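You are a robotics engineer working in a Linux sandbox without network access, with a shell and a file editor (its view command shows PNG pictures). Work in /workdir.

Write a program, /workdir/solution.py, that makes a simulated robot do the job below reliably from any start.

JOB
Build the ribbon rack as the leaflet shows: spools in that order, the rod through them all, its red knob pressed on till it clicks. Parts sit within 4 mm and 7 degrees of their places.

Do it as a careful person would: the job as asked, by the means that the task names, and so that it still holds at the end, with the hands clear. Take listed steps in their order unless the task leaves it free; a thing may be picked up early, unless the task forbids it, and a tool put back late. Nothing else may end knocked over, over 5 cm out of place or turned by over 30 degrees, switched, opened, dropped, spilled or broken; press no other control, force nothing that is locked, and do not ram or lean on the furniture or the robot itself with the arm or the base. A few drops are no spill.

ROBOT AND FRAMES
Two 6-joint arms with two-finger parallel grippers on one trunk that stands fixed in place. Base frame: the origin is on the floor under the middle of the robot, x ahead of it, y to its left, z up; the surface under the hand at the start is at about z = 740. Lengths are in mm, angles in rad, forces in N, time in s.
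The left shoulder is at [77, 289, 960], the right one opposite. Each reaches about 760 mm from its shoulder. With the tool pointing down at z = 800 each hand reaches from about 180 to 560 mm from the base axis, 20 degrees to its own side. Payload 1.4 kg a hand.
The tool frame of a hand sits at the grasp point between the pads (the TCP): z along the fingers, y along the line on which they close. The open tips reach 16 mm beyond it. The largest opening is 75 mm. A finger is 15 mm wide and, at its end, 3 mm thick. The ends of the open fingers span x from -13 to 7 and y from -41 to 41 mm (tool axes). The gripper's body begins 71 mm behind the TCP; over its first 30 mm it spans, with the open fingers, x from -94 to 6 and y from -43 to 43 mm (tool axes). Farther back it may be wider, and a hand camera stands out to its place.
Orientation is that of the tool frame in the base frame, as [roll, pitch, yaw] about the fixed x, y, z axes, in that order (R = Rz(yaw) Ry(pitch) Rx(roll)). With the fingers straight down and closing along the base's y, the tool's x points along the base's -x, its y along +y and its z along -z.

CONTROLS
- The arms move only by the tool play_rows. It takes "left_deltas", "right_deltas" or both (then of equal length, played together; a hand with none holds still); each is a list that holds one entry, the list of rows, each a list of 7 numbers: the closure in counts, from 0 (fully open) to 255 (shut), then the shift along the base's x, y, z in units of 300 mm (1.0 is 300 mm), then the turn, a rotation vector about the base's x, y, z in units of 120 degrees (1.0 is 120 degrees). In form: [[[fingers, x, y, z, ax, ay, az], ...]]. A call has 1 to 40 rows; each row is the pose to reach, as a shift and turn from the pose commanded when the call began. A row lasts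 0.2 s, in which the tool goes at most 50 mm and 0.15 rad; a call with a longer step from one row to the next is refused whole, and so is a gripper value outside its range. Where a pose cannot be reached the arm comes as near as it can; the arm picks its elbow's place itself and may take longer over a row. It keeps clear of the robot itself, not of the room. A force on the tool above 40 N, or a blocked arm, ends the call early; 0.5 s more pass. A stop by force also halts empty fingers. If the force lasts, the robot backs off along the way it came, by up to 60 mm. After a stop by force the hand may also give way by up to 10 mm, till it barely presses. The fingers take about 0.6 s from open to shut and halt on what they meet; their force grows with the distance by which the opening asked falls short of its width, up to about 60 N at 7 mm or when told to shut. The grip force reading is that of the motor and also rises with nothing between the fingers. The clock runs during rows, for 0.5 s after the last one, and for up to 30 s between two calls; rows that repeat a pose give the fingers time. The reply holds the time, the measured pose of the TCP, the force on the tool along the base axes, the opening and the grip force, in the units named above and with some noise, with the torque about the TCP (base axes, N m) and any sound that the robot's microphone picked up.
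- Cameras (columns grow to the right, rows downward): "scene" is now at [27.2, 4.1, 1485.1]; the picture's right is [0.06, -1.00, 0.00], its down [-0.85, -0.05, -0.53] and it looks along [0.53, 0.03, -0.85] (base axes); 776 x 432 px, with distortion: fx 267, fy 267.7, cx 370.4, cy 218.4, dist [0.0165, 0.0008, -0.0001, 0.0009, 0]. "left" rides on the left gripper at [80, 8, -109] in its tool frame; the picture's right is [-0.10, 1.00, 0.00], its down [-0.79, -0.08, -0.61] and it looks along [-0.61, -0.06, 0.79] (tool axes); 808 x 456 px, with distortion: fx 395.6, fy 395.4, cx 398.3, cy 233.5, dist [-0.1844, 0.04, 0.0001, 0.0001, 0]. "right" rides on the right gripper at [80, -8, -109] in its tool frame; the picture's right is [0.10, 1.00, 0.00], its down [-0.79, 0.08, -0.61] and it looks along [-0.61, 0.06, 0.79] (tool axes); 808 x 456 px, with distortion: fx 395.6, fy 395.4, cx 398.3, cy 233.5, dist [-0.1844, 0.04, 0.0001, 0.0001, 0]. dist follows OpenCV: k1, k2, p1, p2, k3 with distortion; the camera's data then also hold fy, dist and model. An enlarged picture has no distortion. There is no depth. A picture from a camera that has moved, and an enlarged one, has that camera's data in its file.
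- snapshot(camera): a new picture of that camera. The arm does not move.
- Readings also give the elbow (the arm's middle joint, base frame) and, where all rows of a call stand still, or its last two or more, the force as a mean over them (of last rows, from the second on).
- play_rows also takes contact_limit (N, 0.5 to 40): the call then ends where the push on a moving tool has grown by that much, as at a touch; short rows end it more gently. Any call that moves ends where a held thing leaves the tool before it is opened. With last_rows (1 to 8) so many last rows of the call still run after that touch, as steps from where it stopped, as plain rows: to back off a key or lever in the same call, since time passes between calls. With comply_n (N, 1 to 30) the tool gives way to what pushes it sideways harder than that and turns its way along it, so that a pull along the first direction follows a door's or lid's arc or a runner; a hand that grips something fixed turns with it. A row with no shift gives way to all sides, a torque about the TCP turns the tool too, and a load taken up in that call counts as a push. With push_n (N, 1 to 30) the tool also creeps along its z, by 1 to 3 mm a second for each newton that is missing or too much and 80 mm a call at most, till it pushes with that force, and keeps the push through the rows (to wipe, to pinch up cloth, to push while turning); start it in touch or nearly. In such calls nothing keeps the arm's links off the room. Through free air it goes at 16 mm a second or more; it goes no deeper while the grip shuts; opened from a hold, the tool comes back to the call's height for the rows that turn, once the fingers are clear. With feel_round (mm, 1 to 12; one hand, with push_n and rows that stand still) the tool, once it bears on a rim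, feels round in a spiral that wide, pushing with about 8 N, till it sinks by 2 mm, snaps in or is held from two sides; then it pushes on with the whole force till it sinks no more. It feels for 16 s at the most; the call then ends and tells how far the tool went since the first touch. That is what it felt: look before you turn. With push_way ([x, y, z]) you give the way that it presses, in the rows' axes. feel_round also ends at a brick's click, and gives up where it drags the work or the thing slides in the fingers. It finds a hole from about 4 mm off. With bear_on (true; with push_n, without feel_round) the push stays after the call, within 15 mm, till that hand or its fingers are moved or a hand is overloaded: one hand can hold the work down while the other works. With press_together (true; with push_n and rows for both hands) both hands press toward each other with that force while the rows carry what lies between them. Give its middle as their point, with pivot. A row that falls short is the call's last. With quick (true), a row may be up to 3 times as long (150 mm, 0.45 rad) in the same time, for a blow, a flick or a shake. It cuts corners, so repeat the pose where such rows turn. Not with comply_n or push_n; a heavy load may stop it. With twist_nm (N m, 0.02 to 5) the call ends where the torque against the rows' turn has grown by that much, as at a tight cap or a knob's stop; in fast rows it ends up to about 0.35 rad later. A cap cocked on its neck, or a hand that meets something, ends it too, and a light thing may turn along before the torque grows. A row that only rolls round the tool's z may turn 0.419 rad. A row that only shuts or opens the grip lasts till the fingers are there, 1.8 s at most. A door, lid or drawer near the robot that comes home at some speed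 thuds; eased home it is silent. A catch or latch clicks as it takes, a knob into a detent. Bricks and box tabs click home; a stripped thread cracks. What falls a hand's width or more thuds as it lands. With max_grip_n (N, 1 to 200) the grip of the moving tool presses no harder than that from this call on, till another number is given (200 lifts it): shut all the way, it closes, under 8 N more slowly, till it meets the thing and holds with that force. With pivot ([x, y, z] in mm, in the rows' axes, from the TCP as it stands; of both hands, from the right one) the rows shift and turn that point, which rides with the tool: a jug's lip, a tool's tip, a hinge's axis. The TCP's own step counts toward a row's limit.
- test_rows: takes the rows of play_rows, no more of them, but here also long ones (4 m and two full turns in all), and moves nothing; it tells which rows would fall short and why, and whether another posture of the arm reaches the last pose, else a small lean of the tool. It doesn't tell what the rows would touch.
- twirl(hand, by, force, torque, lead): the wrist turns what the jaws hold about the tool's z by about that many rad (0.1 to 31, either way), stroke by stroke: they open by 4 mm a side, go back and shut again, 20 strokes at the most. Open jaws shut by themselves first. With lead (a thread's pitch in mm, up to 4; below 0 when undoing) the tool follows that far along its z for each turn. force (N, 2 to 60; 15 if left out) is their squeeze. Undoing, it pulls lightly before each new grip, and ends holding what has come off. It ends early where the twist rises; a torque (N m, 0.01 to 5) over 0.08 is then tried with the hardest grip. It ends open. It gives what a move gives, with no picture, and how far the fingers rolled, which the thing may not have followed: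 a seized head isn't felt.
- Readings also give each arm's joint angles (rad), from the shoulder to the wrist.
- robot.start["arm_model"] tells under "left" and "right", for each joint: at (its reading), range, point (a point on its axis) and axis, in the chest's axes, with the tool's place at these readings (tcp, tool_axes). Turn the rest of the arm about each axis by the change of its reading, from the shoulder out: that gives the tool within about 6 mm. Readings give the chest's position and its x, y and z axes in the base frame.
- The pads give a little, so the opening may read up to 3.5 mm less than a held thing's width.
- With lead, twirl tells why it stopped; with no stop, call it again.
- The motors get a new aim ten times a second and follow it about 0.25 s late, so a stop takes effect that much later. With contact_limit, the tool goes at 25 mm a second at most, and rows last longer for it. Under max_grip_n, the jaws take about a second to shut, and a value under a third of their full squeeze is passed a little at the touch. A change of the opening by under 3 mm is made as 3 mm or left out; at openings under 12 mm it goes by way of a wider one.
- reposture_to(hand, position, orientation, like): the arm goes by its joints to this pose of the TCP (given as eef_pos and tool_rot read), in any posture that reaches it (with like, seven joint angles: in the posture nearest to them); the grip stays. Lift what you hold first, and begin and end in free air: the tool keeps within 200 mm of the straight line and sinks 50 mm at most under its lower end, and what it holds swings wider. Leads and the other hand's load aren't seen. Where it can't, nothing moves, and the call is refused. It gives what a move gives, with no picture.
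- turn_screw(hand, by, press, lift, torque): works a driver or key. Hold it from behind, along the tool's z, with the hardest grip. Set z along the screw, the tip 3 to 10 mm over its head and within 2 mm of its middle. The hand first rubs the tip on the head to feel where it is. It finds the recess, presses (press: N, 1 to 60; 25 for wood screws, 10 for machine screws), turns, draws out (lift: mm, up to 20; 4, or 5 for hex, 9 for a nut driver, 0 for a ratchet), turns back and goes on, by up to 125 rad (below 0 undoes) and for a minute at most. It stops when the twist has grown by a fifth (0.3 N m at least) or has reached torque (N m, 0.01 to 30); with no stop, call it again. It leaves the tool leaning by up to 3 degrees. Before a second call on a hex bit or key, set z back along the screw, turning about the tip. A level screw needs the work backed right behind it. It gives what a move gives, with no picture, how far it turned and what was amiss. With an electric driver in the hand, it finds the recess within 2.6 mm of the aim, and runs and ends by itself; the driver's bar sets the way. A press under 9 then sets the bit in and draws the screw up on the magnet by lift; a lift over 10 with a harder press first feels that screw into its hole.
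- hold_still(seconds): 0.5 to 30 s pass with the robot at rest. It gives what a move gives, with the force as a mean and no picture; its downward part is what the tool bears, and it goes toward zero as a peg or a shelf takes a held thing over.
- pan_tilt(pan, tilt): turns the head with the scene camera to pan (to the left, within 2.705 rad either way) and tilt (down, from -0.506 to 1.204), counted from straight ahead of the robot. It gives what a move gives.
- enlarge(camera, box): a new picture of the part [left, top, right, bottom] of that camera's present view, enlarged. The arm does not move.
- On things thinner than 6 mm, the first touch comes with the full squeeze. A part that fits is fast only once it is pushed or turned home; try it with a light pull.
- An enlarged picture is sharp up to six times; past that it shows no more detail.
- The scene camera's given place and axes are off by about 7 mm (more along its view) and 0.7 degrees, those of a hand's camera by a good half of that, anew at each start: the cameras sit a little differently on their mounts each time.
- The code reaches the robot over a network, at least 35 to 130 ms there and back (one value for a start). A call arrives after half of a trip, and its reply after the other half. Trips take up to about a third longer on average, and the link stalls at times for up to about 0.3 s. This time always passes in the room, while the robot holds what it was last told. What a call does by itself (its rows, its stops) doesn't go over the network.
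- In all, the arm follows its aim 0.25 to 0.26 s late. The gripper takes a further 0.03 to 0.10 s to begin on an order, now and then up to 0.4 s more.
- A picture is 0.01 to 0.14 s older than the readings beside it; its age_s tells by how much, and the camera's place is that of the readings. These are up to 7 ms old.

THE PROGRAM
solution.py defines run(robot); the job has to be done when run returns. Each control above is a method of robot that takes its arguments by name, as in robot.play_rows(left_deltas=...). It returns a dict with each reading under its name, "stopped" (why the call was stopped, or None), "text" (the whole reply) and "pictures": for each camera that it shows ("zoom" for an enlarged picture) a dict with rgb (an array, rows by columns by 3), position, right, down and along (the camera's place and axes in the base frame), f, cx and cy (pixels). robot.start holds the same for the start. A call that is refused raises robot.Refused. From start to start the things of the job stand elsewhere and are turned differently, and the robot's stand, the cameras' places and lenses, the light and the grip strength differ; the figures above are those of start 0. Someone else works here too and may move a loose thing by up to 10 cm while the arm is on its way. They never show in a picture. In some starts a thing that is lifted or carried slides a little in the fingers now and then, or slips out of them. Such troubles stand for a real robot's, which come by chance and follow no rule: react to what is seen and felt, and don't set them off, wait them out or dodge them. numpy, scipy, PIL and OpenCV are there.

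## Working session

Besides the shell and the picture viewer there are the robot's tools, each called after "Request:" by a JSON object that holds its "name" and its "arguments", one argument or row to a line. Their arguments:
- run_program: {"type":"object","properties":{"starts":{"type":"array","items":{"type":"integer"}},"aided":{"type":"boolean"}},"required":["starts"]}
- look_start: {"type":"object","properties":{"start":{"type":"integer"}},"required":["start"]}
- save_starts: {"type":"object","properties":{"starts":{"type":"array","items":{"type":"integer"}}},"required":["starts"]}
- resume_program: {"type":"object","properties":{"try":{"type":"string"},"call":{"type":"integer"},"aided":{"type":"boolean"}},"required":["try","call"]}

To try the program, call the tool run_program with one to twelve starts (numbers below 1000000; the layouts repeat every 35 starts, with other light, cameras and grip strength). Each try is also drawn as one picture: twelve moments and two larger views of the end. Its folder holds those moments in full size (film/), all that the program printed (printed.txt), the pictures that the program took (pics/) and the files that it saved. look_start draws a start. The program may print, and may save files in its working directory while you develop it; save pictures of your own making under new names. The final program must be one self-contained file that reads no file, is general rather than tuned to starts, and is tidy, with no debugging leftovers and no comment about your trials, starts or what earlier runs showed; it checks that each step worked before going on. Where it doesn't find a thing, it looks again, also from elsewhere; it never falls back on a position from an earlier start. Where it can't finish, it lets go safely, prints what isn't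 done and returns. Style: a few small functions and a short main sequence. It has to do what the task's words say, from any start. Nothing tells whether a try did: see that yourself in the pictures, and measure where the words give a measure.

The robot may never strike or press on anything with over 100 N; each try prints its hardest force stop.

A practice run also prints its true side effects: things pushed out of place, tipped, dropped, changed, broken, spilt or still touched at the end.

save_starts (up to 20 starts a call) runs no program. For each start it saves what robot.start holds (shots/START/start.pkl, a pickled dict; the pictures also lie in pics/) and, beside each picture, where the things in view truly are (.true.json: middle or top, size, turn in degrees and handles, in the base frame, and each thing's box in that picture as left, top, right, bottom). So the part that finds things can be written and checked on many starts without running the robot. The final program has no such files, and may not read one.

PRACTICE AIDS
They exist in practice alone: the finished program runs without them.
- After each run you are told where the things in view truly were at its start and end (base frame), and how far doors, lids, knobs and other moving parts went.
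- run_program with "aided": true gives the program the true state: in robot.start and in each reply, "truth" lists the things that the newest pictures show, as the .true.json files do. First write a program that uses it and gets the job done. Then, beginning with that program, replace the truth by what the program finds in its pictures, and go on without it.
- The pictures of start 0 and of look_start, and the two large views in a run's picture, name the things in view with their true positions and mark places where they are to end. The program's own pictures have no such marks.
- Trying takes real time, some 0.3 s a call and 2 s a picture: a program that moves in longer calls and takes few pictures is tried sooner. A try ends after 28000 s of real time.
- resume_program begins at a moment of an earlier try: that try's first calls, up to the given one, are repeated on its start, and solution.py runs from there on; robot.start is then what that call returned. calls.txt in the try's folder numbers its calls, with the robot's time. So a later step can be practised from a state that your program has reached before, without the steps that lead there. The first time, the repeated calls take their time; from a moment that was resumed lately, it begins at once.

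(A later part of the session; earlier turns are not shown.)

View /tmp/m0.png

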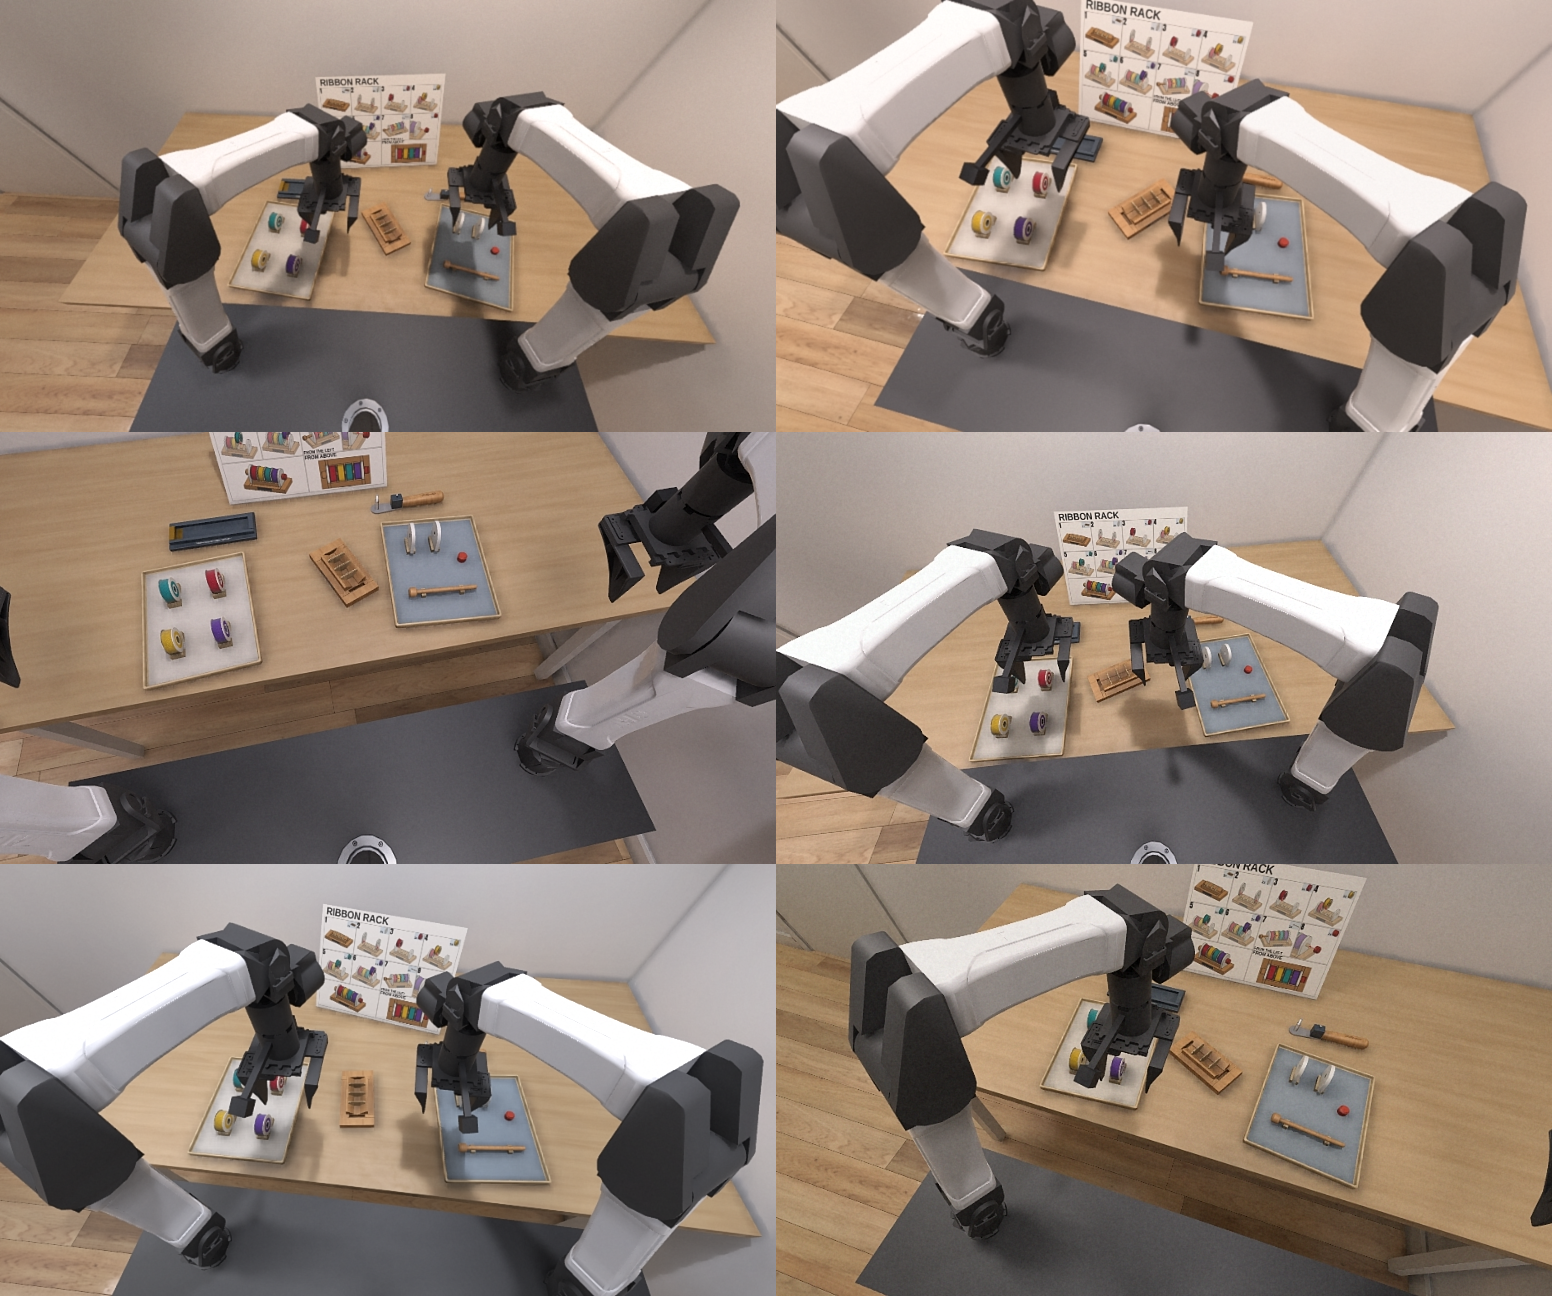

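```bash
cd /workdir; cat > solution.py <<'E'
import numpy as np, pickle
from PIL import Image
def proj(p,X):
    d=np.array(X,float)-p['position']
    return p['cx']+p['f']*d@p['right']/(d@p['along']), p['cy']+p['f']*d@p['down']/(d@p['along'])
def run(robot):
    r=robot.pan_tilt(pan=-0.05,tilt=0.8)
    print(r.keys(), r['pictures'].keys()); print(r['text'])
    r=robot.snapshot(camera='scene')
    print(r.keys()); print(r['text'])
    p=r['pictures']['scene']
    for t in r.get('truth',[]): print(t)
    def z(X,w):
        u,v=proj(p,X)
        r=robot.enlarge(camera='scene',box=[int(u-w),int(v-w*0.5567),int(u+w),int(v+w*0.5567)])
        q=r['pictures']['zoom']; print({a:(b if a!='rgb' else b.shape) for a,b in q.items()})
    z([820,0,880],150)
    for y in (60,-60):
        for zz in (950,880,810):
            z([820,y,zz],60)
    z([554,-60,759],60)
    z([590,-270,770],60)
    z([454,-276,760],60)
    z([560,280,770],60)
E
```

```text
(no output)
```

Request:
{"name": "run_program", "arguments": {
  "starts": [2],
  "aided": true
}}

```text
start 2: the program ran to its end; ended at 2 s after 13 calls; force stops 0; side effects: none; picture: runs/004_start2/film.png
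truly, at the start (base frame, mm): ribbon rack base middle [554.0, -60.0, 759.0], turned -158.0 degrees; red ribbon spool middle [568.0, 232.0, 773.0], turned 4.0 degrees; yellow ribbon spool middle [432.0, 323.0, 773.0], turned 4.0 degrees; teal ribbon spool middle [561.0, 332.0, 773.0], turned 4.0 degrees; purple ribbon spool middle [438.0, 223.0, 773.0], turned 4.0 degrees; white rack end middle [598.0, -234.0, 781.0], turned -95.0 degrees; white rack end middle [593.0, -294.0, 781.0], turned -95.0 degrees; wooden ribbon rod middle [454.0, -276.0, 760.0], turned -92.0 degrees; red end knob middle [538.0, -349.0, 754.0], turned -95.0 degrees; ribbon spool tray middle [500.0, 277.0, 749.0], turned -86.0 degrees; ribbon rod tray middle [524.0, -282.0, 748.0], turned -95.0 degrees
truly, at the end (base frame, mm): ribbon rack base middle [554.0, -60.0, 759.0], turned -158.0 degrees; red ribbon spool middle [568.0, 232.0, 773.0], turned 4.0 degrees; yellow ribbon spool middle [432.0, 323.0, 773.0], turned 4.0 degrees; teal ribbon spool middle [561.0, 332.0, 773.0], turned 4.0 degrees; purple ribbon spool middle [438.0, 223.0, 773.0], turned 4.0 degrees; white rack end middle [598.0, -234.0, 781.0], turned -95.0 degrees; white rack end middle [593.0, -294.0, 781.0], turned -95.0 degrees; wooden ribbon rod middle [454.0, -276.0, 760.0], turned -92.0 degrees; red end knob middle [538.0, -349.0, 754.0], turned -95.0 degrees; ribbon spool tray middle [500.0, 277.0, 749.0], turned -86.0 degrees; ribbon rod tray middle [524.0, -282.0, 748.0], turned -95.0 degrees
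986,  0.    ]), 'down': array([-0.7167,  0.0376, -0.6964]), 'along': array([ 0.6954, -0.0364, -0.7177]), 'f': 2388.5, 'cx': 661.9, 'cy': 658.4, 'age_s': 0.024, 'rgb': (436, 776, 3)}
{'position': array([  40.2,   -4.5, 1502. ]), 'right': array([-0.0523, -0.9986,  0.    ]), 'down': array([-0.7167,  0.0376, -0.6964]), 'along': array([ 0.6954, -0.0364, -0.7177]), 'f': 2388.5, 'cx': 642.7, 'cy': 520.1, 'age_s': 0.027, 'rgb': (436, 776, 3)}
{'position': array([  40.2,   -4.5, 1502. ]), 'right': array([-0.0523, -0.9986,  0.    ]), 'down': array([-0.7167,  0.0376, -0.6964]), 'along': array([ 0.6954, -0.0364, -0.7177]), 'f': 2388.5, 'cx': 636.3, 'cy': 391.3, 'age_s': 0.04, 'rgb': (436, 776, 3)}
{'position': array([  40.2,   -4.5, 1502. ]), 'right': array([-0.0523, -0.9986,  0.    ]), 'down': array([-0.7167,  0.0376, -0.6964]), 'along': array([ 0.6954, -0.0364, -0.7177]), 'f': 2388.5, 'cx': 352.1, 'cy': 668.0, 'age_s': 0.021, 'rgb': (436, 776, 3)}
{'position': array([  40.2,   -4.5, 1502. ]), 'right': array([-0.0523, -0.9986,  0.    ]), 'down': array([-0.7167,  0.0376, -0.6964]), 'along': array([ 0.6954, -0.0364, -0.7177]), 'f': 2388.5, 'cx': 358.5, 'cy': 526.5, 'age_s': 0.024, 'rgb': (436, 776, 3)}
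{'position': array([  40.2,   -4.5, 1502. ]), 'right': array([-0.0523, -0.9986,  0.    ]), 'down': array([-0.7167,  0.0376, -0.6964]), 'along': array([ 0.6954, -0.0364, -0.7177]), 'f': 2388.5, 'cx': 358.5, 'cy': 404.5, 'age_s': 0.037, 'rgb': (436, 776, 3)}
{'position': array([  40.2,   -4.5, 1502. ]), 'right': array([-0.0523, -0.9986,  0.    ]), 'down': array([-0.7167,  0.0376, -0.6964]), 'along': array([ 0.6954, -0.0364, -0.7177]), 'f': 2390.1, 'cx': 313.2, 'cy': -169.5, 'age_s': 0.051, 'rgb': (436, 776, 3)}
{'position': array([  40.2,   -4.5, 1502. ]), 'right': array([-0.0523, -0.9986,  0.    ]), 'down': array([-0.7167,  0.0376, -0.6964]), 'along': array([ 0.6954, -0.0364, -0.7177]), 'f': 2400.1, 'cx': -224.9, 'cy': -54.5, 'age_s': 0.021, 'rgb': (436, 776, 3)}
{'position': array([  40.2,   -4.5, 1502. ]), 'right': array([-0.0523, -0.9986,  0.    ]), 'down': array([-0.7167,  0.0376, -0.6964]), 'along': array([ 0.6954, -0.0364, -0.7177]), 'f': 2401.8, 'cx': -328.4, 'cy': -383.9, 'age_s': 0.034, 'rgb': (436, 776, 3)}
{'position': array([  40.2,   -4.5, 1502. ]), 'right': array([-0.0523, -0.9986,  0.    ]), 'down': array([-0.7167,  0.0376, -0.6964]), 'along': array([ 0.6954, -0.0364, -0.7177]), 'f': 2398.5, 'cx': 1239.2, 'cy': -183.8, 'age_s': 0.047, 'rgb': (436, 776, 3)}
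```

```bash
cd /workdir; ls runs/004_start2 runs/004_start2/*/; head -c 3500 runs/004_start2/printed.txt; cat runs/004_start2/calls.txt
cat > mont.py <<'E'
import sys
from PIL import Image, ImageDraw
out=sys.argv[1]; n=int(sys.argv[2]); fs=sys.argv[3:]
ims=[Image.open(f).convert('RGB') for f in fs]
w=max(i.width for i in ims); h=max(i.height for i in ims)
M=Image.new('RGB',(w*n,h*((len(ims)+n-1)//n)))
for k,i in enumerate(ims):
    ImageDraw.Draw(i).text((4,4),'/'.join(fs[k].split('/')[-3:]),fill=(255,255,0))
    M.paste(i,((k%n)*w,(k//n)*h))
if M.width>1900: M=M.resize((1900,int(M.height*1900/M.width)),Image.LANCZOS)
M.save(out)
E
```

```text
runs/004_start2:
calls.txt
film
film.png
pics
printed.txt
solution.py

runs/004_start2/film/:
00_0s.png
01_0s.png
02_0s.png
03_1s.png
04_1s.png
05_1s.png
06_1s.png
07_1s.png
08_1s.png
09_2s.png
10_2s.png
11_2s.png

runs/004_start2/pics/:
000_left.json
000_left.png
000_right.json
000_right.png
000_scene.json
000_scene.png
002_scene.json
002_scene.png
003_zoom.json
003_zoom.png
004_zoom.json
004_zoom.png
005_zoom.json
005_zoom.png
006_zoom.json
006_zoom.png
007_zoom.json
007_zoom.png
008_zoom.json
008_zoom.png
009_zoom.json
009_zoom.png
010_zoom.json
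010_zoom.png
011_zoom.json
011_zoom.png
012_zoom.json
012_zoom.png
013_zoom.json
013_zoom.png
dict_keys(['stopped', 'text', 'time', 'left_eef_pos', 'left_tool_rot', 'left_wrist_force', 'left_moment', 'left_gripper_width', 'left_grip_force', 'left_joint angles', 'left_elbow', 'right_eef_pos', 'right_tool_rot', 'right_wrist_force', 'right_moment', 'right_gripper_width', 'right_grip_force', 'right_joint angles', 'right_elbow', 'chest position', 'chest axes', 'head pan, tilt', 'truth', 'pictures']) dict_keys([])
time: 1.3
left_eef_pos: [271.2, 446.7, 1022.2]
left_tool_rot: [3.133, 0.0, -3.14]
left_wrist_force: [-0.8, 1.5, 0.5]
left_moment: [0.01, -0.02, -0.03]
left_gripper_width: 75.2
left_grip_force: 0.2
left_joint angles: [-0.518, 0.093, 0.0, 1.562, 1.484, 1.58, -0.517]
left_elbow: [99.0, 321.9, 1223.0]
right_eef_pos: [249.9, -476.4, 1000.5]
right_tool_rot: [-3.131, 0.002, 3.138]
right_wrist_force: [-1.0, 0.7, -0.5]
right_moment: [0.04, -0.02, -0.01]
right_gripper_width: 75.2
right_grip_force: 0.1
right_joint angles: [-0.642, 0.075, 0.0, 1.667, 1.393, 1.578, -0.639]
right_elbow: [92.0, -324.0, 1222.9]
chest position: [-0.1, 0.0, 960.0]
chest axes: [[1.0, 0.0, 0.0], [0.0, 1.0, 0.0], [0.0, 0.0, 1.0]]
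head pan, tilt: [-0.052, 0.801]
dict_keys(['stopped', 'text', 'taken', 'truth', 'pictures'])
taken
{'name': 'ribbon rack base', 'centre': [554.0, -60.0, 759.0], 'size': [170.0, 88.0, 39.0], 'yaw': -158.0, 'tilt': 0, 'foot_top_z': [740.0, 779.0]}
{'name': 'red ribbon spool', 'centre': [568.0, 232.0, 773.0], 'size': [54.0, 54.0, 24.0], 'yaw': 4.0, 'tilt': 90, 'foot_top_z': [746.0, 801.0]}
{'name': 'yellow ribbon spool', 'centre': [432.0, 323.0, 773.0], 'size': [54.0, 54.0, 24.0], 'yaw': 4.0, 'tilt': 90, 'foot_top_z': [746.0, 801.0]}
{'name': 'teal ribbon spool', 'centre': [561.0, 332.0, 773.0], 'size': [54.0, 54.0, 24.0], 'yaw': 4.0, 'tilt': 90, 'foot_top_z': [746.0, 801.0]}
{'name': 'purple ribbon spool', 'centre': [438.0, 223.0, 773.0], 'size': [54.0, 54.0, 24.0], 'yaw': 4.0, 'tilt': 90, 'foot_top_z': [746.0, 801.0]}
{'name': 'white rack end', 'centre': [598.0, -234.0, 781.0], 'size': [8.0, 56.0, 70.0], 'yaw': -95.0, 'tilt': 0, 'foot_top_z': [746.0, 816.0]}
{'name': 'white rack end', 'centre': [593.0, -294.0, 781.0], 'size': [8.0, 56.0, 70.0], 'yaw': -95.0, 'tilt': 0, 'foot_top_z': [746.0, 816.0]}
{'name': 'wooden ribbon rod', 'centre': [454.0, -276.0, 760.0], 'size': [22.0, 22.0, 158.0], 'yaw': -92.0, 'tilt': 90, 'foot_top_z': [749.0, 771.0]}
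{'name': 'red end knob', 'centre': [538.0, -349.0, 754.0], 'size': [22.0, 22.0, 17.0], 'yaw': -95.0, 'tilt': 0, 'foot_top_z': [746.0, 763.0]}
{'name': 'ribbon spool tray', 'centre': [500.0, 277.0, 749.0], 'size': [240.0, 300.0, 18.0], 'yaw': -86.0, 'tilt': 0, 'foot_top_z': [740.0, 758.0]}
{'name': 'ribbon rod tray', 'centre': [524.0, -282.0, 748.0], 'size': [240.0, 300.0, 17.0], 'yaw': -95.0, 'tilt': 0, 'foot_top_z': [740.0, 757.0]}
{'position': array([  40.2,   -4.5, 1502. ]), 'right': array([-0.0523, -0.9986,  0.    ]), 'down': array([-0.7167,  0.0376, -0.6964]), 'along': array([ 0.6954, -0.0364, -0.7177]), 'f': 957.5, 'cx': 433.0, 'cy': 338.8, 'age_s': 0.044, 'rgb': (436, 776, 3)}
{'position': array([  40.2,   -4.5, 1502. ]), 'right': array([-0.0523, -0.9986,  0.    ]), 'down': array([-0.7167,  0.0376, -0.6964]), 'along': array([ 0.6954, -0.0364, -0.7177]), 'f': 2388.5, 'cx': 661.9, 'cy': 658.4, 'age_s': 0.024, 'rgb': (436, 776, 3)}
{'position': array([  40.2,   -4.5, 1502. ]), 'right': array([-0.0523, -0.9986,  0.    ]), 'down': array([-0.7167,  0.0376, -0.6964]), 'along': array([ 0.6954, -0.01 1.3 s pan_tilt
2 1.3 s snapshot
3 1.4 s enlarge
4 1.5 s enlarge
5 1.6 s enlarge
6 1.6 s enlarge
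7 1.7 s enlarge
8 1.8 s enlarge
9 1.9 s enlarge
10 2.0 s enlarge
11 2.0 s enlarge
12 2.1 s enlarge
13 2.2 s enlarge
```

```bash
cd /workdir; P=runs/004_start2/pics; python3 mont.py /tmp/a.png 2 $P/00{4,7,5,8,6,9}_zoom.png;  python3 mont.py /tmp/b.png 2 $P/003_zoom.png $P/01{0,1,2,3}_zoom.png $P/002_scene.png
```

```text
(no output)
```

View /tmp/a.png

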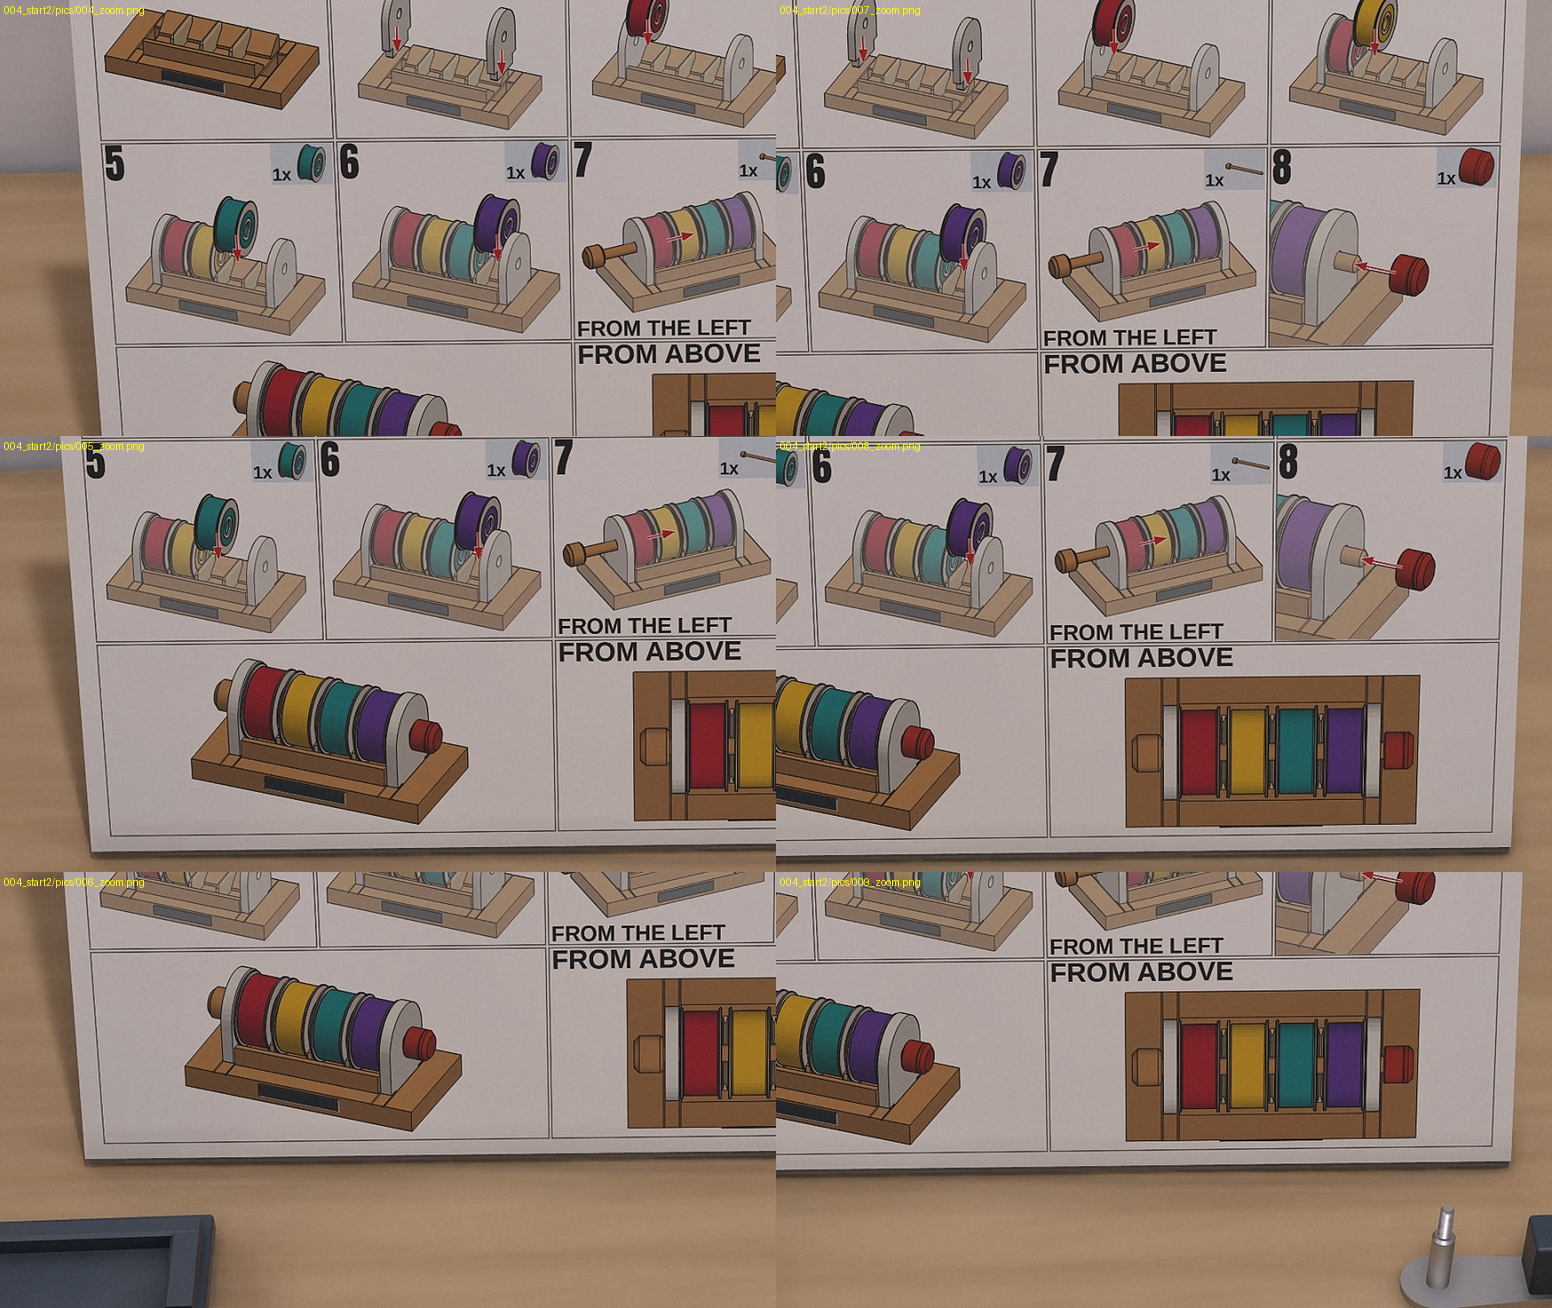

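View /tmp/b.png

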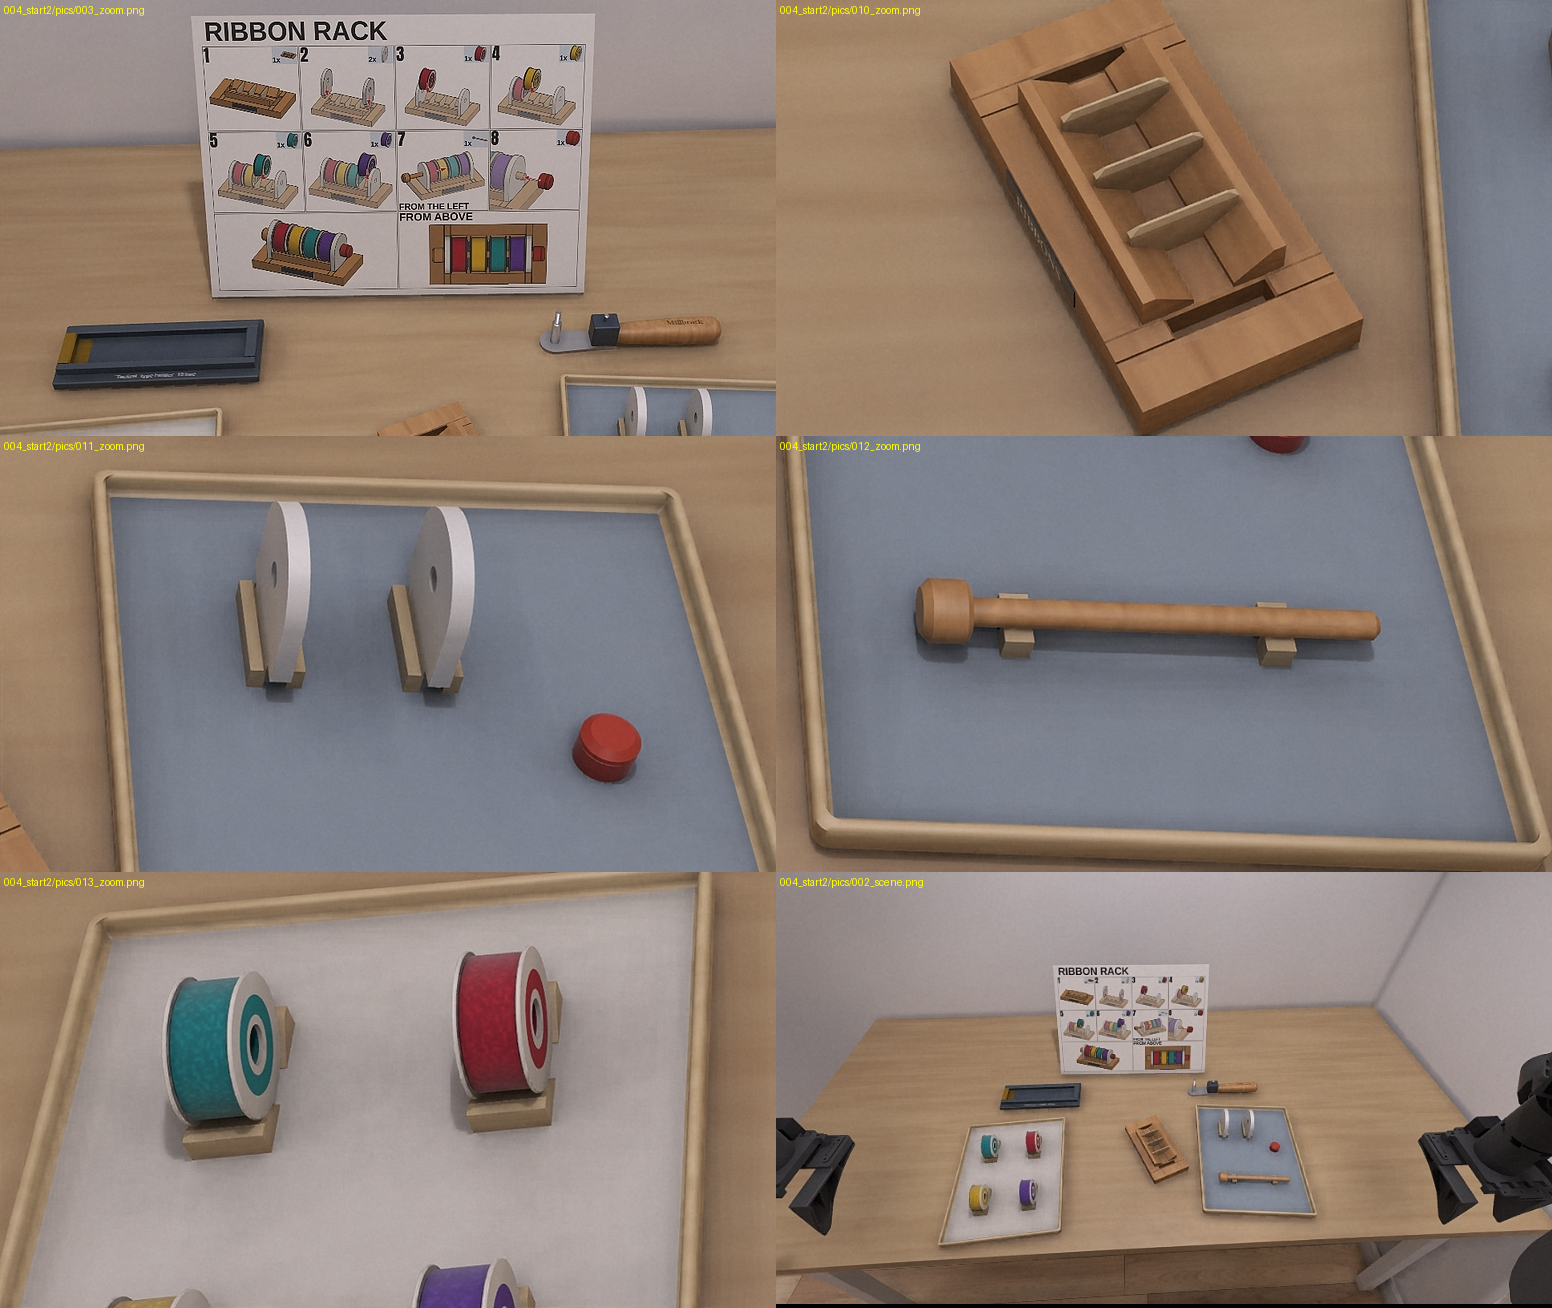

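```bash
cd /workdir; mkdir -p dev; cat > dev/kin.py <<'E'
import numpy as np
from scipy.spatial.transform import Rotation as Rot

def rotv(v):
    return Rot.from_rotvec(np.asarray(v, float)).as_matrix()
def logr(R):
    return Rot.from_matrix(R).as_rotvec()
def pose(R=None, p=(0, 0, 0)):
    T = np.eye(4)
    if R is not None: T[:3, :3] = R
    T[:3, 3] = p
    return T
inv = np.linalg.inv
J6 = [0, 1, 3, 4, 5, 6]
class Kin:
    def __init__(s, start, side):
        m = start['arm_model'][side]
        s.q0 = np.array(m['at'])[J6]
        s.lo, s.hi = np.array(m['range'])[J6].T
        s.pt = np.array(m['point'])[J6] + start['chest position']
        s.ax = np.array(m['axis'])[J6]; s.ax /= np.linalg.norm(s.ax, axis=1)[:, None]
        s.T0 = pose(Rot.from_matrix(np.array(m['tool_axes']).T).as_matrix(), np.array(m['tcp']) + start['chest position'])
    def fk(s, q):
        T = np.eye(4); A = []; P = []
        for a, p, d in zip(s.ax, s.pt, q - s.q0):
            A.append(T[:3, :3] @ a); P.append(T[:3, :3] @ p + T[:3, 3])
            R = rotv(a * d); T = T @ pose(R, p - R @ p)
        T = T @ s.T0
        A = np.array(A); P = np.array(P)
        return T, np.vstack([np.cross(A, T[:3, 3] - P).T, A.T])
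    def ik(s, T, q=None):
        q = (s.q0 if q is None else q).copy()
        W = np.array([1, 1, 1, 200, 200, 200.])
        for _ in range(60):
            C, J = s.fk(q)
            e = W * np.r_[T[:3, 3] - C[:3, 3], logr(T[:3, :3] @ C[:3, :3].T)]
            if np.linalg.norm(e) < .05: break
            J = W[:, None] * J
            d = np.linalg.solve(J.T @ J + 30 * np.eye(6), J.T @ e)
            q = np.clip(q + d * min(1, .4 / (abs(d).max() + 1e-9)), s.lo, s.hi)
        return q, np.linalg.norm(e)
E
cat > /tmp/t.py <<'E'
import sys; sys.path.insert(0,'dev')
from kin import *
import pickle,json
np.set_printoptions(precision=2,suppress=True)
d=pickle.load(open('shots/0/start.pkl','rb'))
for side in ['left','right']:
    k=Kin(d,side)
    for s in [1,2,5]:
        e=pickle.load(open(f'shots/{s}/start.pkl','rb'))
        T,J=k.fk(np.array(e[side+'_joint angles'])[J6]); print(T[:3,3]-e[side+'_eef_pos'])
k=Kin(d,'right')
D=np.diag([-1.,1,-1])
for x in (450,500,550,600):
    for tilt in (0,20,40):
        T=pose(rotv([0,-np.radians(tilt),0])@D,[x,-300,790]); print(x,tilt,*k.ik(T))
S=set()
for s in range(35):
    for c in ['scene','left','right']:
        for t in json.load(open(f'shots/{s}/pics/000_{c}.true.json'))['things']: S.add((t['name'],tuple(t['size']),tuple(t['foot_top_z'])))
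for x in sorted(S): print(x)
E
python3 /tmp/t.py; python3 -c "import cv2,scipy,numpy;print(cv2.__version__,scipy.__version__,numpy.__version__)"; python3 -c "import matplotlib, numba" ; which gcc g++
python3 -c "
from PIL import Image
import pickle,json,numpy as np
im=Image.new('RGB',(7*260,5*220))
for s in range(35):
    d=pickle.load(open(f'shots/{s}/start.pkl','rb')); p=d['pictures']['scene']
    T=json.load(open(f'shots/{s}/pics/000_scene.true.json'))['things']
    tr=[t['centre'] for t in T if 'tray' in t['name']]
    X=np.mean(tr,0)+[340,0,100]-p['position']
    u=p['cx']+p['f']*(X@p['right'])/(X@p['along']); v=p['cy']+p['f']*(X@p['down'])/(X@p['along'])
    w=p['f']*.36
    im.paste(Image.fromarray(p['rgb']).crop((int(u-w),int(v-w*.85),int(u+w),int(v+w*.85))).resize((260,220),Image.LANCZOS),((s%7)*260,(s//7)*220))
im.save('/tmp/a.png')
"
```

```text
[-0.21  0.   -0.13]
[ 0.11  0.05 -0.39]
[0.54 0.15 0.27]
[ 0.47 -0.4  -0.31]
[ 0.01 -0.13 -0.2 ]
[ 0.11 -0.08  0.03]
450 0 [0.   0.8  1.48 0.86 1.57 0.  ] 0.005181807686222954
450 20 [0.   0.52 1.96 0.31 1.57 0.  ] 0.00017117030289490846
450 40 [ 0.    0.38  2.36 -0.3   1.57  0.  ] 0.0018846841780487662
500 0 [0.   1.   1.1  1.04 1.57 0.  ] 0.034792694289307584
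500 20 [0.   0.68 1.7  0.42 1.57 0.  ] 0.000176513834929491
500 40 [ 0.    0.52  2.13 -0.2   1.57  0.  ] 0.000310814929774237
550 0 [0.   1.46 0.18 1.5  1.57 0.  ] 1.9094877765957454
550 20 [0.   0.85 1.38 0.56 1.57 0.  ] 0.04476102422457024
550 40 [ 0.    0.65  1.88 -0.09  1.57  0.  ] 0.00016580447065841263
600 0 [0.   1.46 0.21 1.43 1.57 0.  ] 48.52059014625845
600 20 [0.   1.08 0.95 0.77 1.57 0.  ] 0.003224974053548465
600 40 [0.   0.8  1.6  0.04 1.57 0.  ] 0.03611319497360839
('iron type holder', (211.0, 84.0, 21.0), (740.0, 761.0))
('purple ribbon spool', (54.0, 54.0, 24.0), (746.0, 801.0))
('red end knob', (22.0, 22.0, 17.0), (746.0, 763.0))
('red ribbon spool', (54.0, 54.0, 24.0), (746.0, 801.0))
('ribbon rack base', (170.0, 88.0, 39.0), (740.0, 779.0))
('ribbon rod tray', (240.0, 300.0, 17.0), (740.0, 757.0))
('ribbon spool tray', (240.0, 300.0, 18.0), (740.0, 758.0))
('roller handle', (194.0, 32.0, 49.0), (740.0, 789.0))
('teal ribbon spool', (54.0, 54.0, 24.0), (746.0, 801.0))
('white rack end', (8.0, 56.0, 70.0), (746.0, 816.0))
('wooden ribbon rod', (22.0, 22.0, 158.0), (749.0, 771.0))
('yellow ribbon spool', (54.0, 54.0, 24.0), (746.0, 801.0))
4.12.0 1.16.1 2.3.5Traceback (most recent call last):
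  File "<string>", line 1, in <module>
    import matplotlib, numba
ModuleNotFoundError: No module named 'matplotlib'
which: no gcc in (/usr/local/sbin:/usr/local/bin:/usr/sbin:/usr/bin:/sbin:/bin)
which: no g++ in (/usr/local/sbin:/usr/local/bin:/usr/sbin:/usr/bin:/sbin:/bin)
```

View /tmp/a.png

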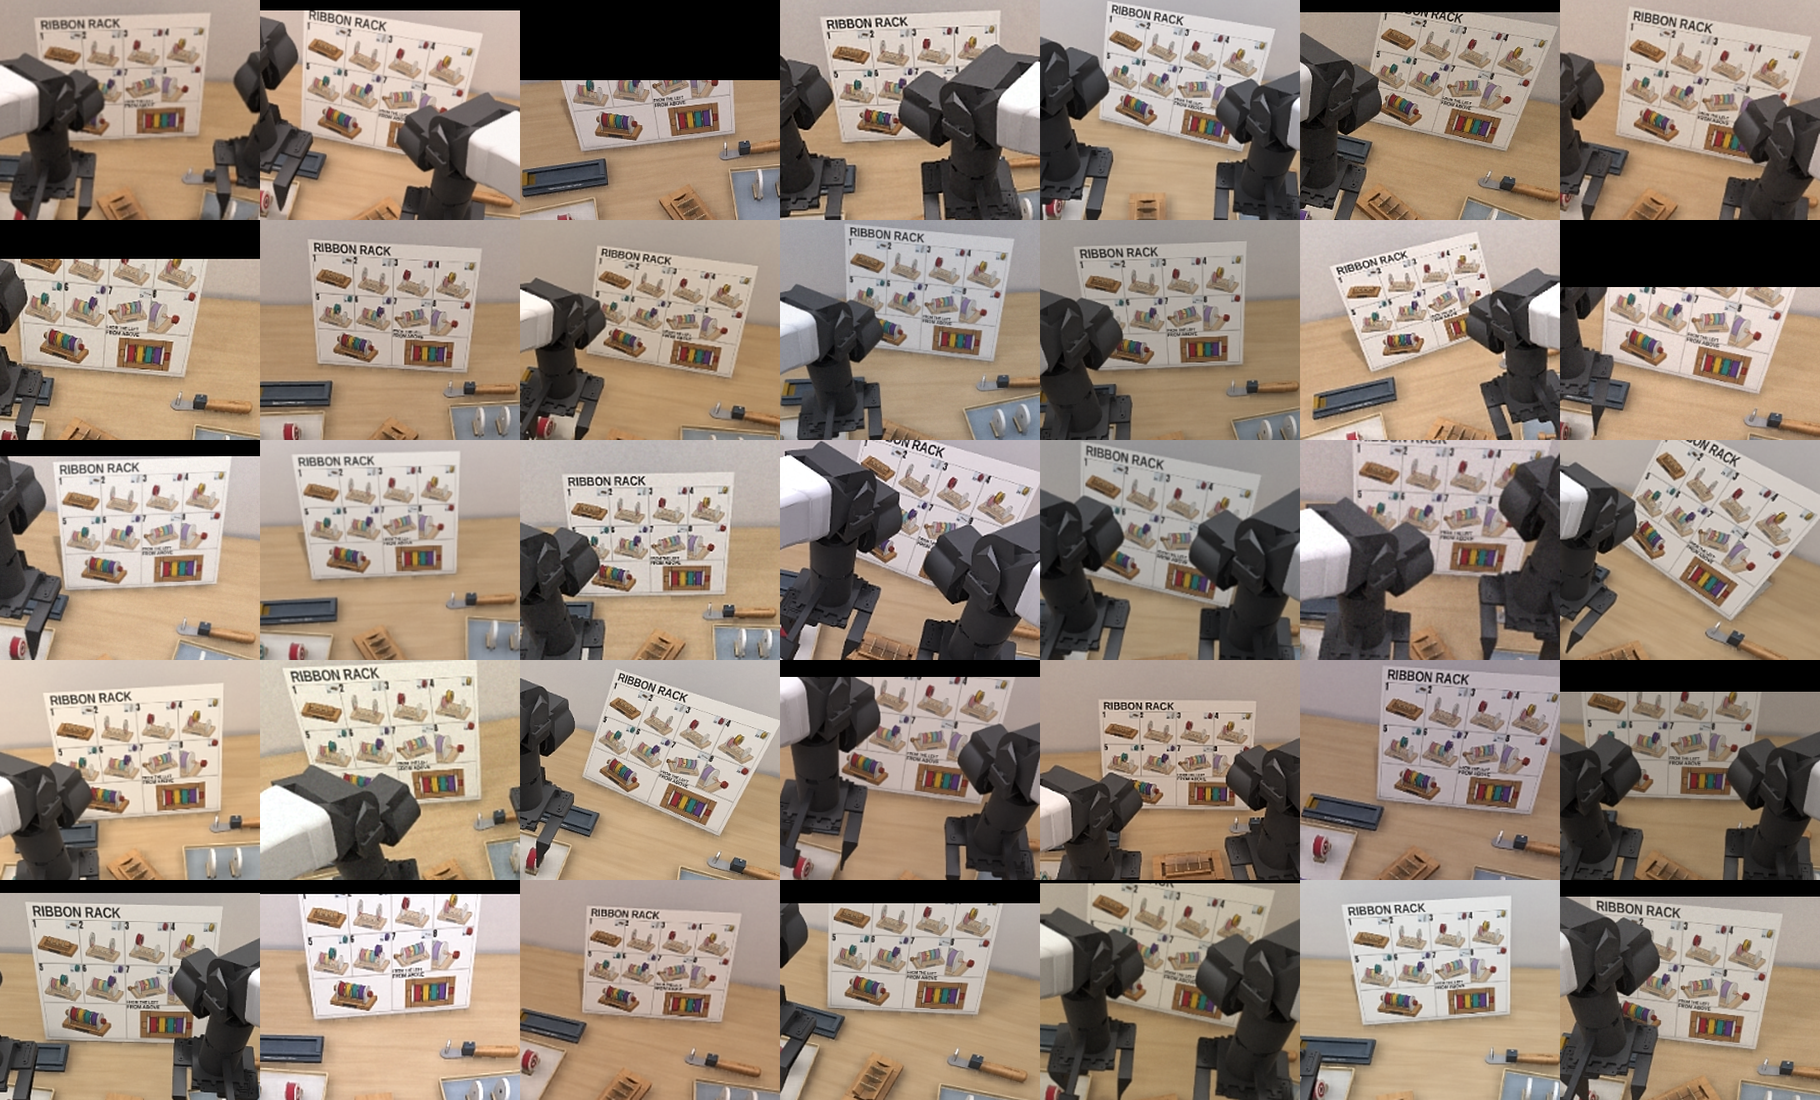

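```bash
cd /workdir; cat > dev/base0.py <<'E'
import pickle, cv2
np.set_printoptions(precision=2,suppress=True,linewidth=160)
DOWN=np.diag([-1.,1,-1])
def Rx(d): return rotv([np.radians(d),0,0])
def Ry(d): return rotv([0,np.radians(d),0])
def Rz(d): return rotv([0,0,np.radians(d)])
def diff(A,B): return np.r_[A[:3,3]-B[:3,3], logr(A[:3,:3]@B[:3,:3].T)]
def dd(A,B):
    e=diff(A,B); e[3:]=np.degrees(e[3:]); return e
LOG=[]
class Hand:
    def __init__(s,robot,side):
        s.robot,s.side=robot,side; s.kin=Kin(robot.start,side); s.grip=0
        s.read(robot.start); s.cmd=s.T.copy()
    def read(s,r):
        s.r=r
        s.T=pose(Rot.from_euler('xyz',r[s.side+'_tool_rot']).as_matrix(),r[s.side+'_eef_pos'])
        s.q=np.array(r[s.side+'_joint angles'])[J6]; s.F=np.array(r[s.side+'_wrist_force']); s.w=r[s.side+'_gripper_width']
    def rows(s,ds,**kw):
        rows=[[s.grip,*(np.array(d[:3])/300),*(np.array(d[3:])/np.radians(120))] for d in ds]
        r=s.robot.play_rows(**{s.side+'_deltas':[[list(map(float,x)) for x in rows]]},**kw)
        d=np.array(ds[-1],float); s.cmd=pose(rotv(d[3:])@s.cmd[:3,:3],s.cmd[:3,3]+d[:3])
        s.read(r)
        LOG.append((s.side,s.cmd.copy(),{k:v for k,v in r.items() if k!='pictures'}))
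        if r['stopped']: print('STOP',r['text'])
        return r
    def to(s,T,step=35,hold=1,**kw):
        d=diff(T,s.cmd); n=int(max(np.linalg.norm(d[:3])/step,np.linalg.norm(d[3:])/.12))+1
        return s.rows([d*(i+1)/n for i in range(n)]+[d]*hold,**kw)
    def by(s,d,**kw):
        d=np.array(d,float); return s.to(pose(rotv(d[3:])@s.cmd[:3,:3],s.cmd[:3,3]+d[:3]),**kw)
def snap(robot,cam,box=None):
    if box is None: return robot.snapshot(camera=cam)['pictures'][cam]
    return robot.enlarge(camera=cam,box=list(map(int,box)))['pictures']['zoom']
def truth(r,name): return [t for t in r['truth'] if name in t['name']]
E
cat > dev/e1.py <<'E'
def run(robot):
    R=Hand(robot,'right'); L=Hand(robot,'left')
    r=R.to(pose(DOWN,[400,-200,900])); print(r['text'], r['pictures'].keys())
    def rep(tag): print(tag,dd(R.T,R.cmd),'F',R.F,'q',R.q*1000, 'dq',1000*(R.q-R.kin.ik(R.cmd,R.q)[0]))
    rep('arr')
    R.read(robot.hold_still(seconds=2)); rep('still')
    for ax in range(3):
        for sg in (1,-1):
            for i in range(8):
                d=np.zeros(6); d[ax]=2*sg; R.by(d,hold=0); rep(f'{ax}{sg}')
    for ax in range(3,6):
        for sg in (1,-1):
            for i in range(5):
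                d=np.zeros(6); d[ax]=.015*sg; R.by(d,hold=0); rep(f'{ax}{sg}')
    R.to(pose(DOWN,[400,-100,950])); rep('x')
    pickle.dump(LOG,open('log.pkl','wb'))
E
cat dev/kin.py dev/base0.py dev/e1.py > solution.py
```

```text
(no output)
```

Request:
{"name": "run_program", "arguments": {
  "starts": [2],
  "aided": true
}}

```text
start 2: the program ran to its end; ended at 68 s after 81 calls; force stops 0; side effects: none; picture: runs/005_start2/film.png
truly, at the start (base frame, mm): ribbon rack base middle [554.0, -60.0, 759.0], turned -158.0 degrees; red ribbon spool middle [568.0, 232.0, 773.0], turned 4.0 degrees; yellow ribbon spool middle [432.0, 323.0, 773.0], turned 4.0 degrees; teal ribbon spool middle [561.0, 332.0, 773.0], turned 4.0 degrees; purple ribbon spool middle [438.0, 223.0, 773.0], turned 4.0 degrees; white rack end middle [598.0, -234.0, 781.0], turned -95.0 degrees; white rack end middle [593.0, -294.0, 781.0], turned -95.0 degrees; wooden ribbon rod middle [454.0, -276.0, 760.0], turned -92.0 degrees; red end knob middle [538.0, -349.0, 754.0], turned -95.0 degrees; ribbon spool tray middle [500.0, 277.0, 749.0], turned -86.0 degrees; ribbon rod tray middle [524.0, -282.0, 748.0], turned -95.0 degrees
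truly, at the end (base frame, mm): ribbon rack base middle [554.0, -60.0, 759.0], turned -158.0 degrees; red ribbon spool middle [568.0, 232.0, 773.0], turned 4.0 degrees; yellow ribbon spool middle [432.0, 323.0, 773.0], turned 4.0 degrees; teal ribbon spool middle [561.0, 332.0, 773.0], turned 4.0 degrees; purple ribbon spool middle [438.0, 223.0, 773.0], turned 4.0 degrees; white rack end middle [598.0, -234.0, 781.0], turned -95.0 degrees; white rack end middle [593.0, -294.0, 781.0], turned -95.0 degrees; wooden ribbon rod middle [454.0, -276.0, 760.0], turned -92.0 degrees; red end knob middle [538.0, -349.0, 754.0], turned -95.0 degrees; ribbon rod tray middle [524.0, -282.0, 748.0], turned -95.0 degrees; ribbon spool tray middle [500.0, 277.0, 749.0], turned -86.0 degrees; roller handle middle [740.0, -261.0, 765.0], turned -90.0 degrees
0.1 ] F [-2.2 -0.2 -1. ] q [ 248.  569. 1422. 1203. 1555.  250.] dq [-0.56 -1.43  2.21 -6.54 -1.    1.89]
41 [ 0.6   0.4  -0.5  -0.09 -0.17 -0.08] F [-1.7  0.  -0.7] q [ 248.  585. 1403. 1225. 1555.  250.] dq [ 0.91 -0.02  2.66 -3.96  2.57  3.59]
4-1 [ 0.2   0.5  -1.3  -0.21  0.4  -0.01] F [1.1 0.5 0.3] q [ 250.  578. 1412. 1215. 1557.  250.] dq [ 1.43  7.54 -7.77  5.44  0.98  1.88]
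4-1 [-0.5   0.5  -0.6   0.09  0.29 -0.04] F [2.1 0.5 0.9] q [ 250.  559. 1436. 1194. 1555.  250.] dq [-0.06  3.04 -3.08  3.82 -4.62  0.2 ]
4-1 [-1.2   0.2   0.1   0.02  0.46  0.09] F [1.1 0.1 0.1] q [ 253.  545. 1456. 1178. 1562.  251.] dq [ 1.42  3.43 -2.25  7.15 -1.3  -0.45]
4-1 [-1.2  -0.4  -0.4   0.21  0.11  0.09] F [ 3.4  0.6 -0.2] q [ 251.  524. 1484. 1150. 1564.  251.] dq [-2.13 -3.25  6.6  -1.46 -3.   -2.08]
4-1 [-0.8   0.4   0.1  -0.09  0.23  0.09] F [ 1.7  0.3 -0.7] q [ 257.  515. 1494. 1136. 1571.  255.] dq [ 2.3   1.9  -2.28  3.76  0.23  0.32]
51 [ 0.1   0.3   0.5  -0.04  0.17 -0.08] F [ 0.8  0.  -0.5] q [ 257.  517. 1491. 1140. 1569.  243.] dq [ 0.69  3.26 -4.29  7.4  -1.77  1.71]
51 [ 0.1   0.    0.3   0.03  0.23 -0.14] F [-1.8 -0.5  0.1] q [ 258.  517. 1489. 1140. 1571.  229.] dq [ 0.07  2.66 -5.39  7.1   0.23  1.1 ]
51 [-0.8   0.1  -0.5   0.02  0.29 -0.2 ] F [-3.4 -2.2 -0.7] q [ 260.  517. 1492. 1136. 1571.  218.] dq [ 0.45  2.11 -1.54  2.82  0.23  3.48]
51 [-0.8   0.1  -0.5  -0.05  0.28 -0.25] F [-1.4 -1.3 -0.1] q [ 262.  517. 1492. 1136. 1571.  204.] dq [ 0.83  1.58 -0.74  2.55  0.23  2.85]
51 [-0.7   0.9  -0.2   0.02  0.23 -0.31] F [-1.6 -0.6 -0.3] q [ 265.  518. 1491. 1136. 1571.  195.] dq [ 2.2   2.08 -0.98  2.29  0.22  7.22]
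5-1 [-0.3   0.2  -0.4  -0.04  0.17  0.15] F [-2.9 -1.3 -0.7] q [ 262.  518. 1491. 1136. 1571.  199.] dq [ 0.83  2.58 -1.73  2.54  0.24 -2.14]
5-1 [ 0.   -0.1  -0.3   0.03  0.17  0.32] F [1.1 0.9 0.5] q [ 260.  517. 1491. 1136. 1571.  209.] dq [ 0.46  2.1  -2.54  2.82  0.24 -5.51]
5-1 [-0.2   0.3   0.    0.03  0.23  0.26] F [-0.7 -0.1 -1. ] q [ 258.  517. 1491. 1138. 1571.  223.] dq [ 0.08  2.66 -3.39  5.11  0.25 -4.89]
5-1 [-0.1   0.5  -0.1  -0.04  0.23  0.44] F [ 0.5 -0.3  0.1] q [ 258.  518. 1491. 1138. 1571.  236.] dq [ 1.7   4.26 -4.3   5.42  0.25 -5.27]
5-1 [-0.3   0.5  -0.4  -0.04  0.29  0.49] F [ 0.4  0.3 -0.5] q [ 257.  518. 1492. 1138. 1571.  248.] dq [ 2.31  4.89 -4.25  5.74  0.25 -6.66]
x [ 0.5   1.8  -0.7   0.21  0.17  0.43] F [-3.4 -2.  -1.8] q [ 482.  667. 1056. 1419. 1567.  475.] dq [ 1.91  7.75 -9.95  2.57 -3.76 -5.06]
```

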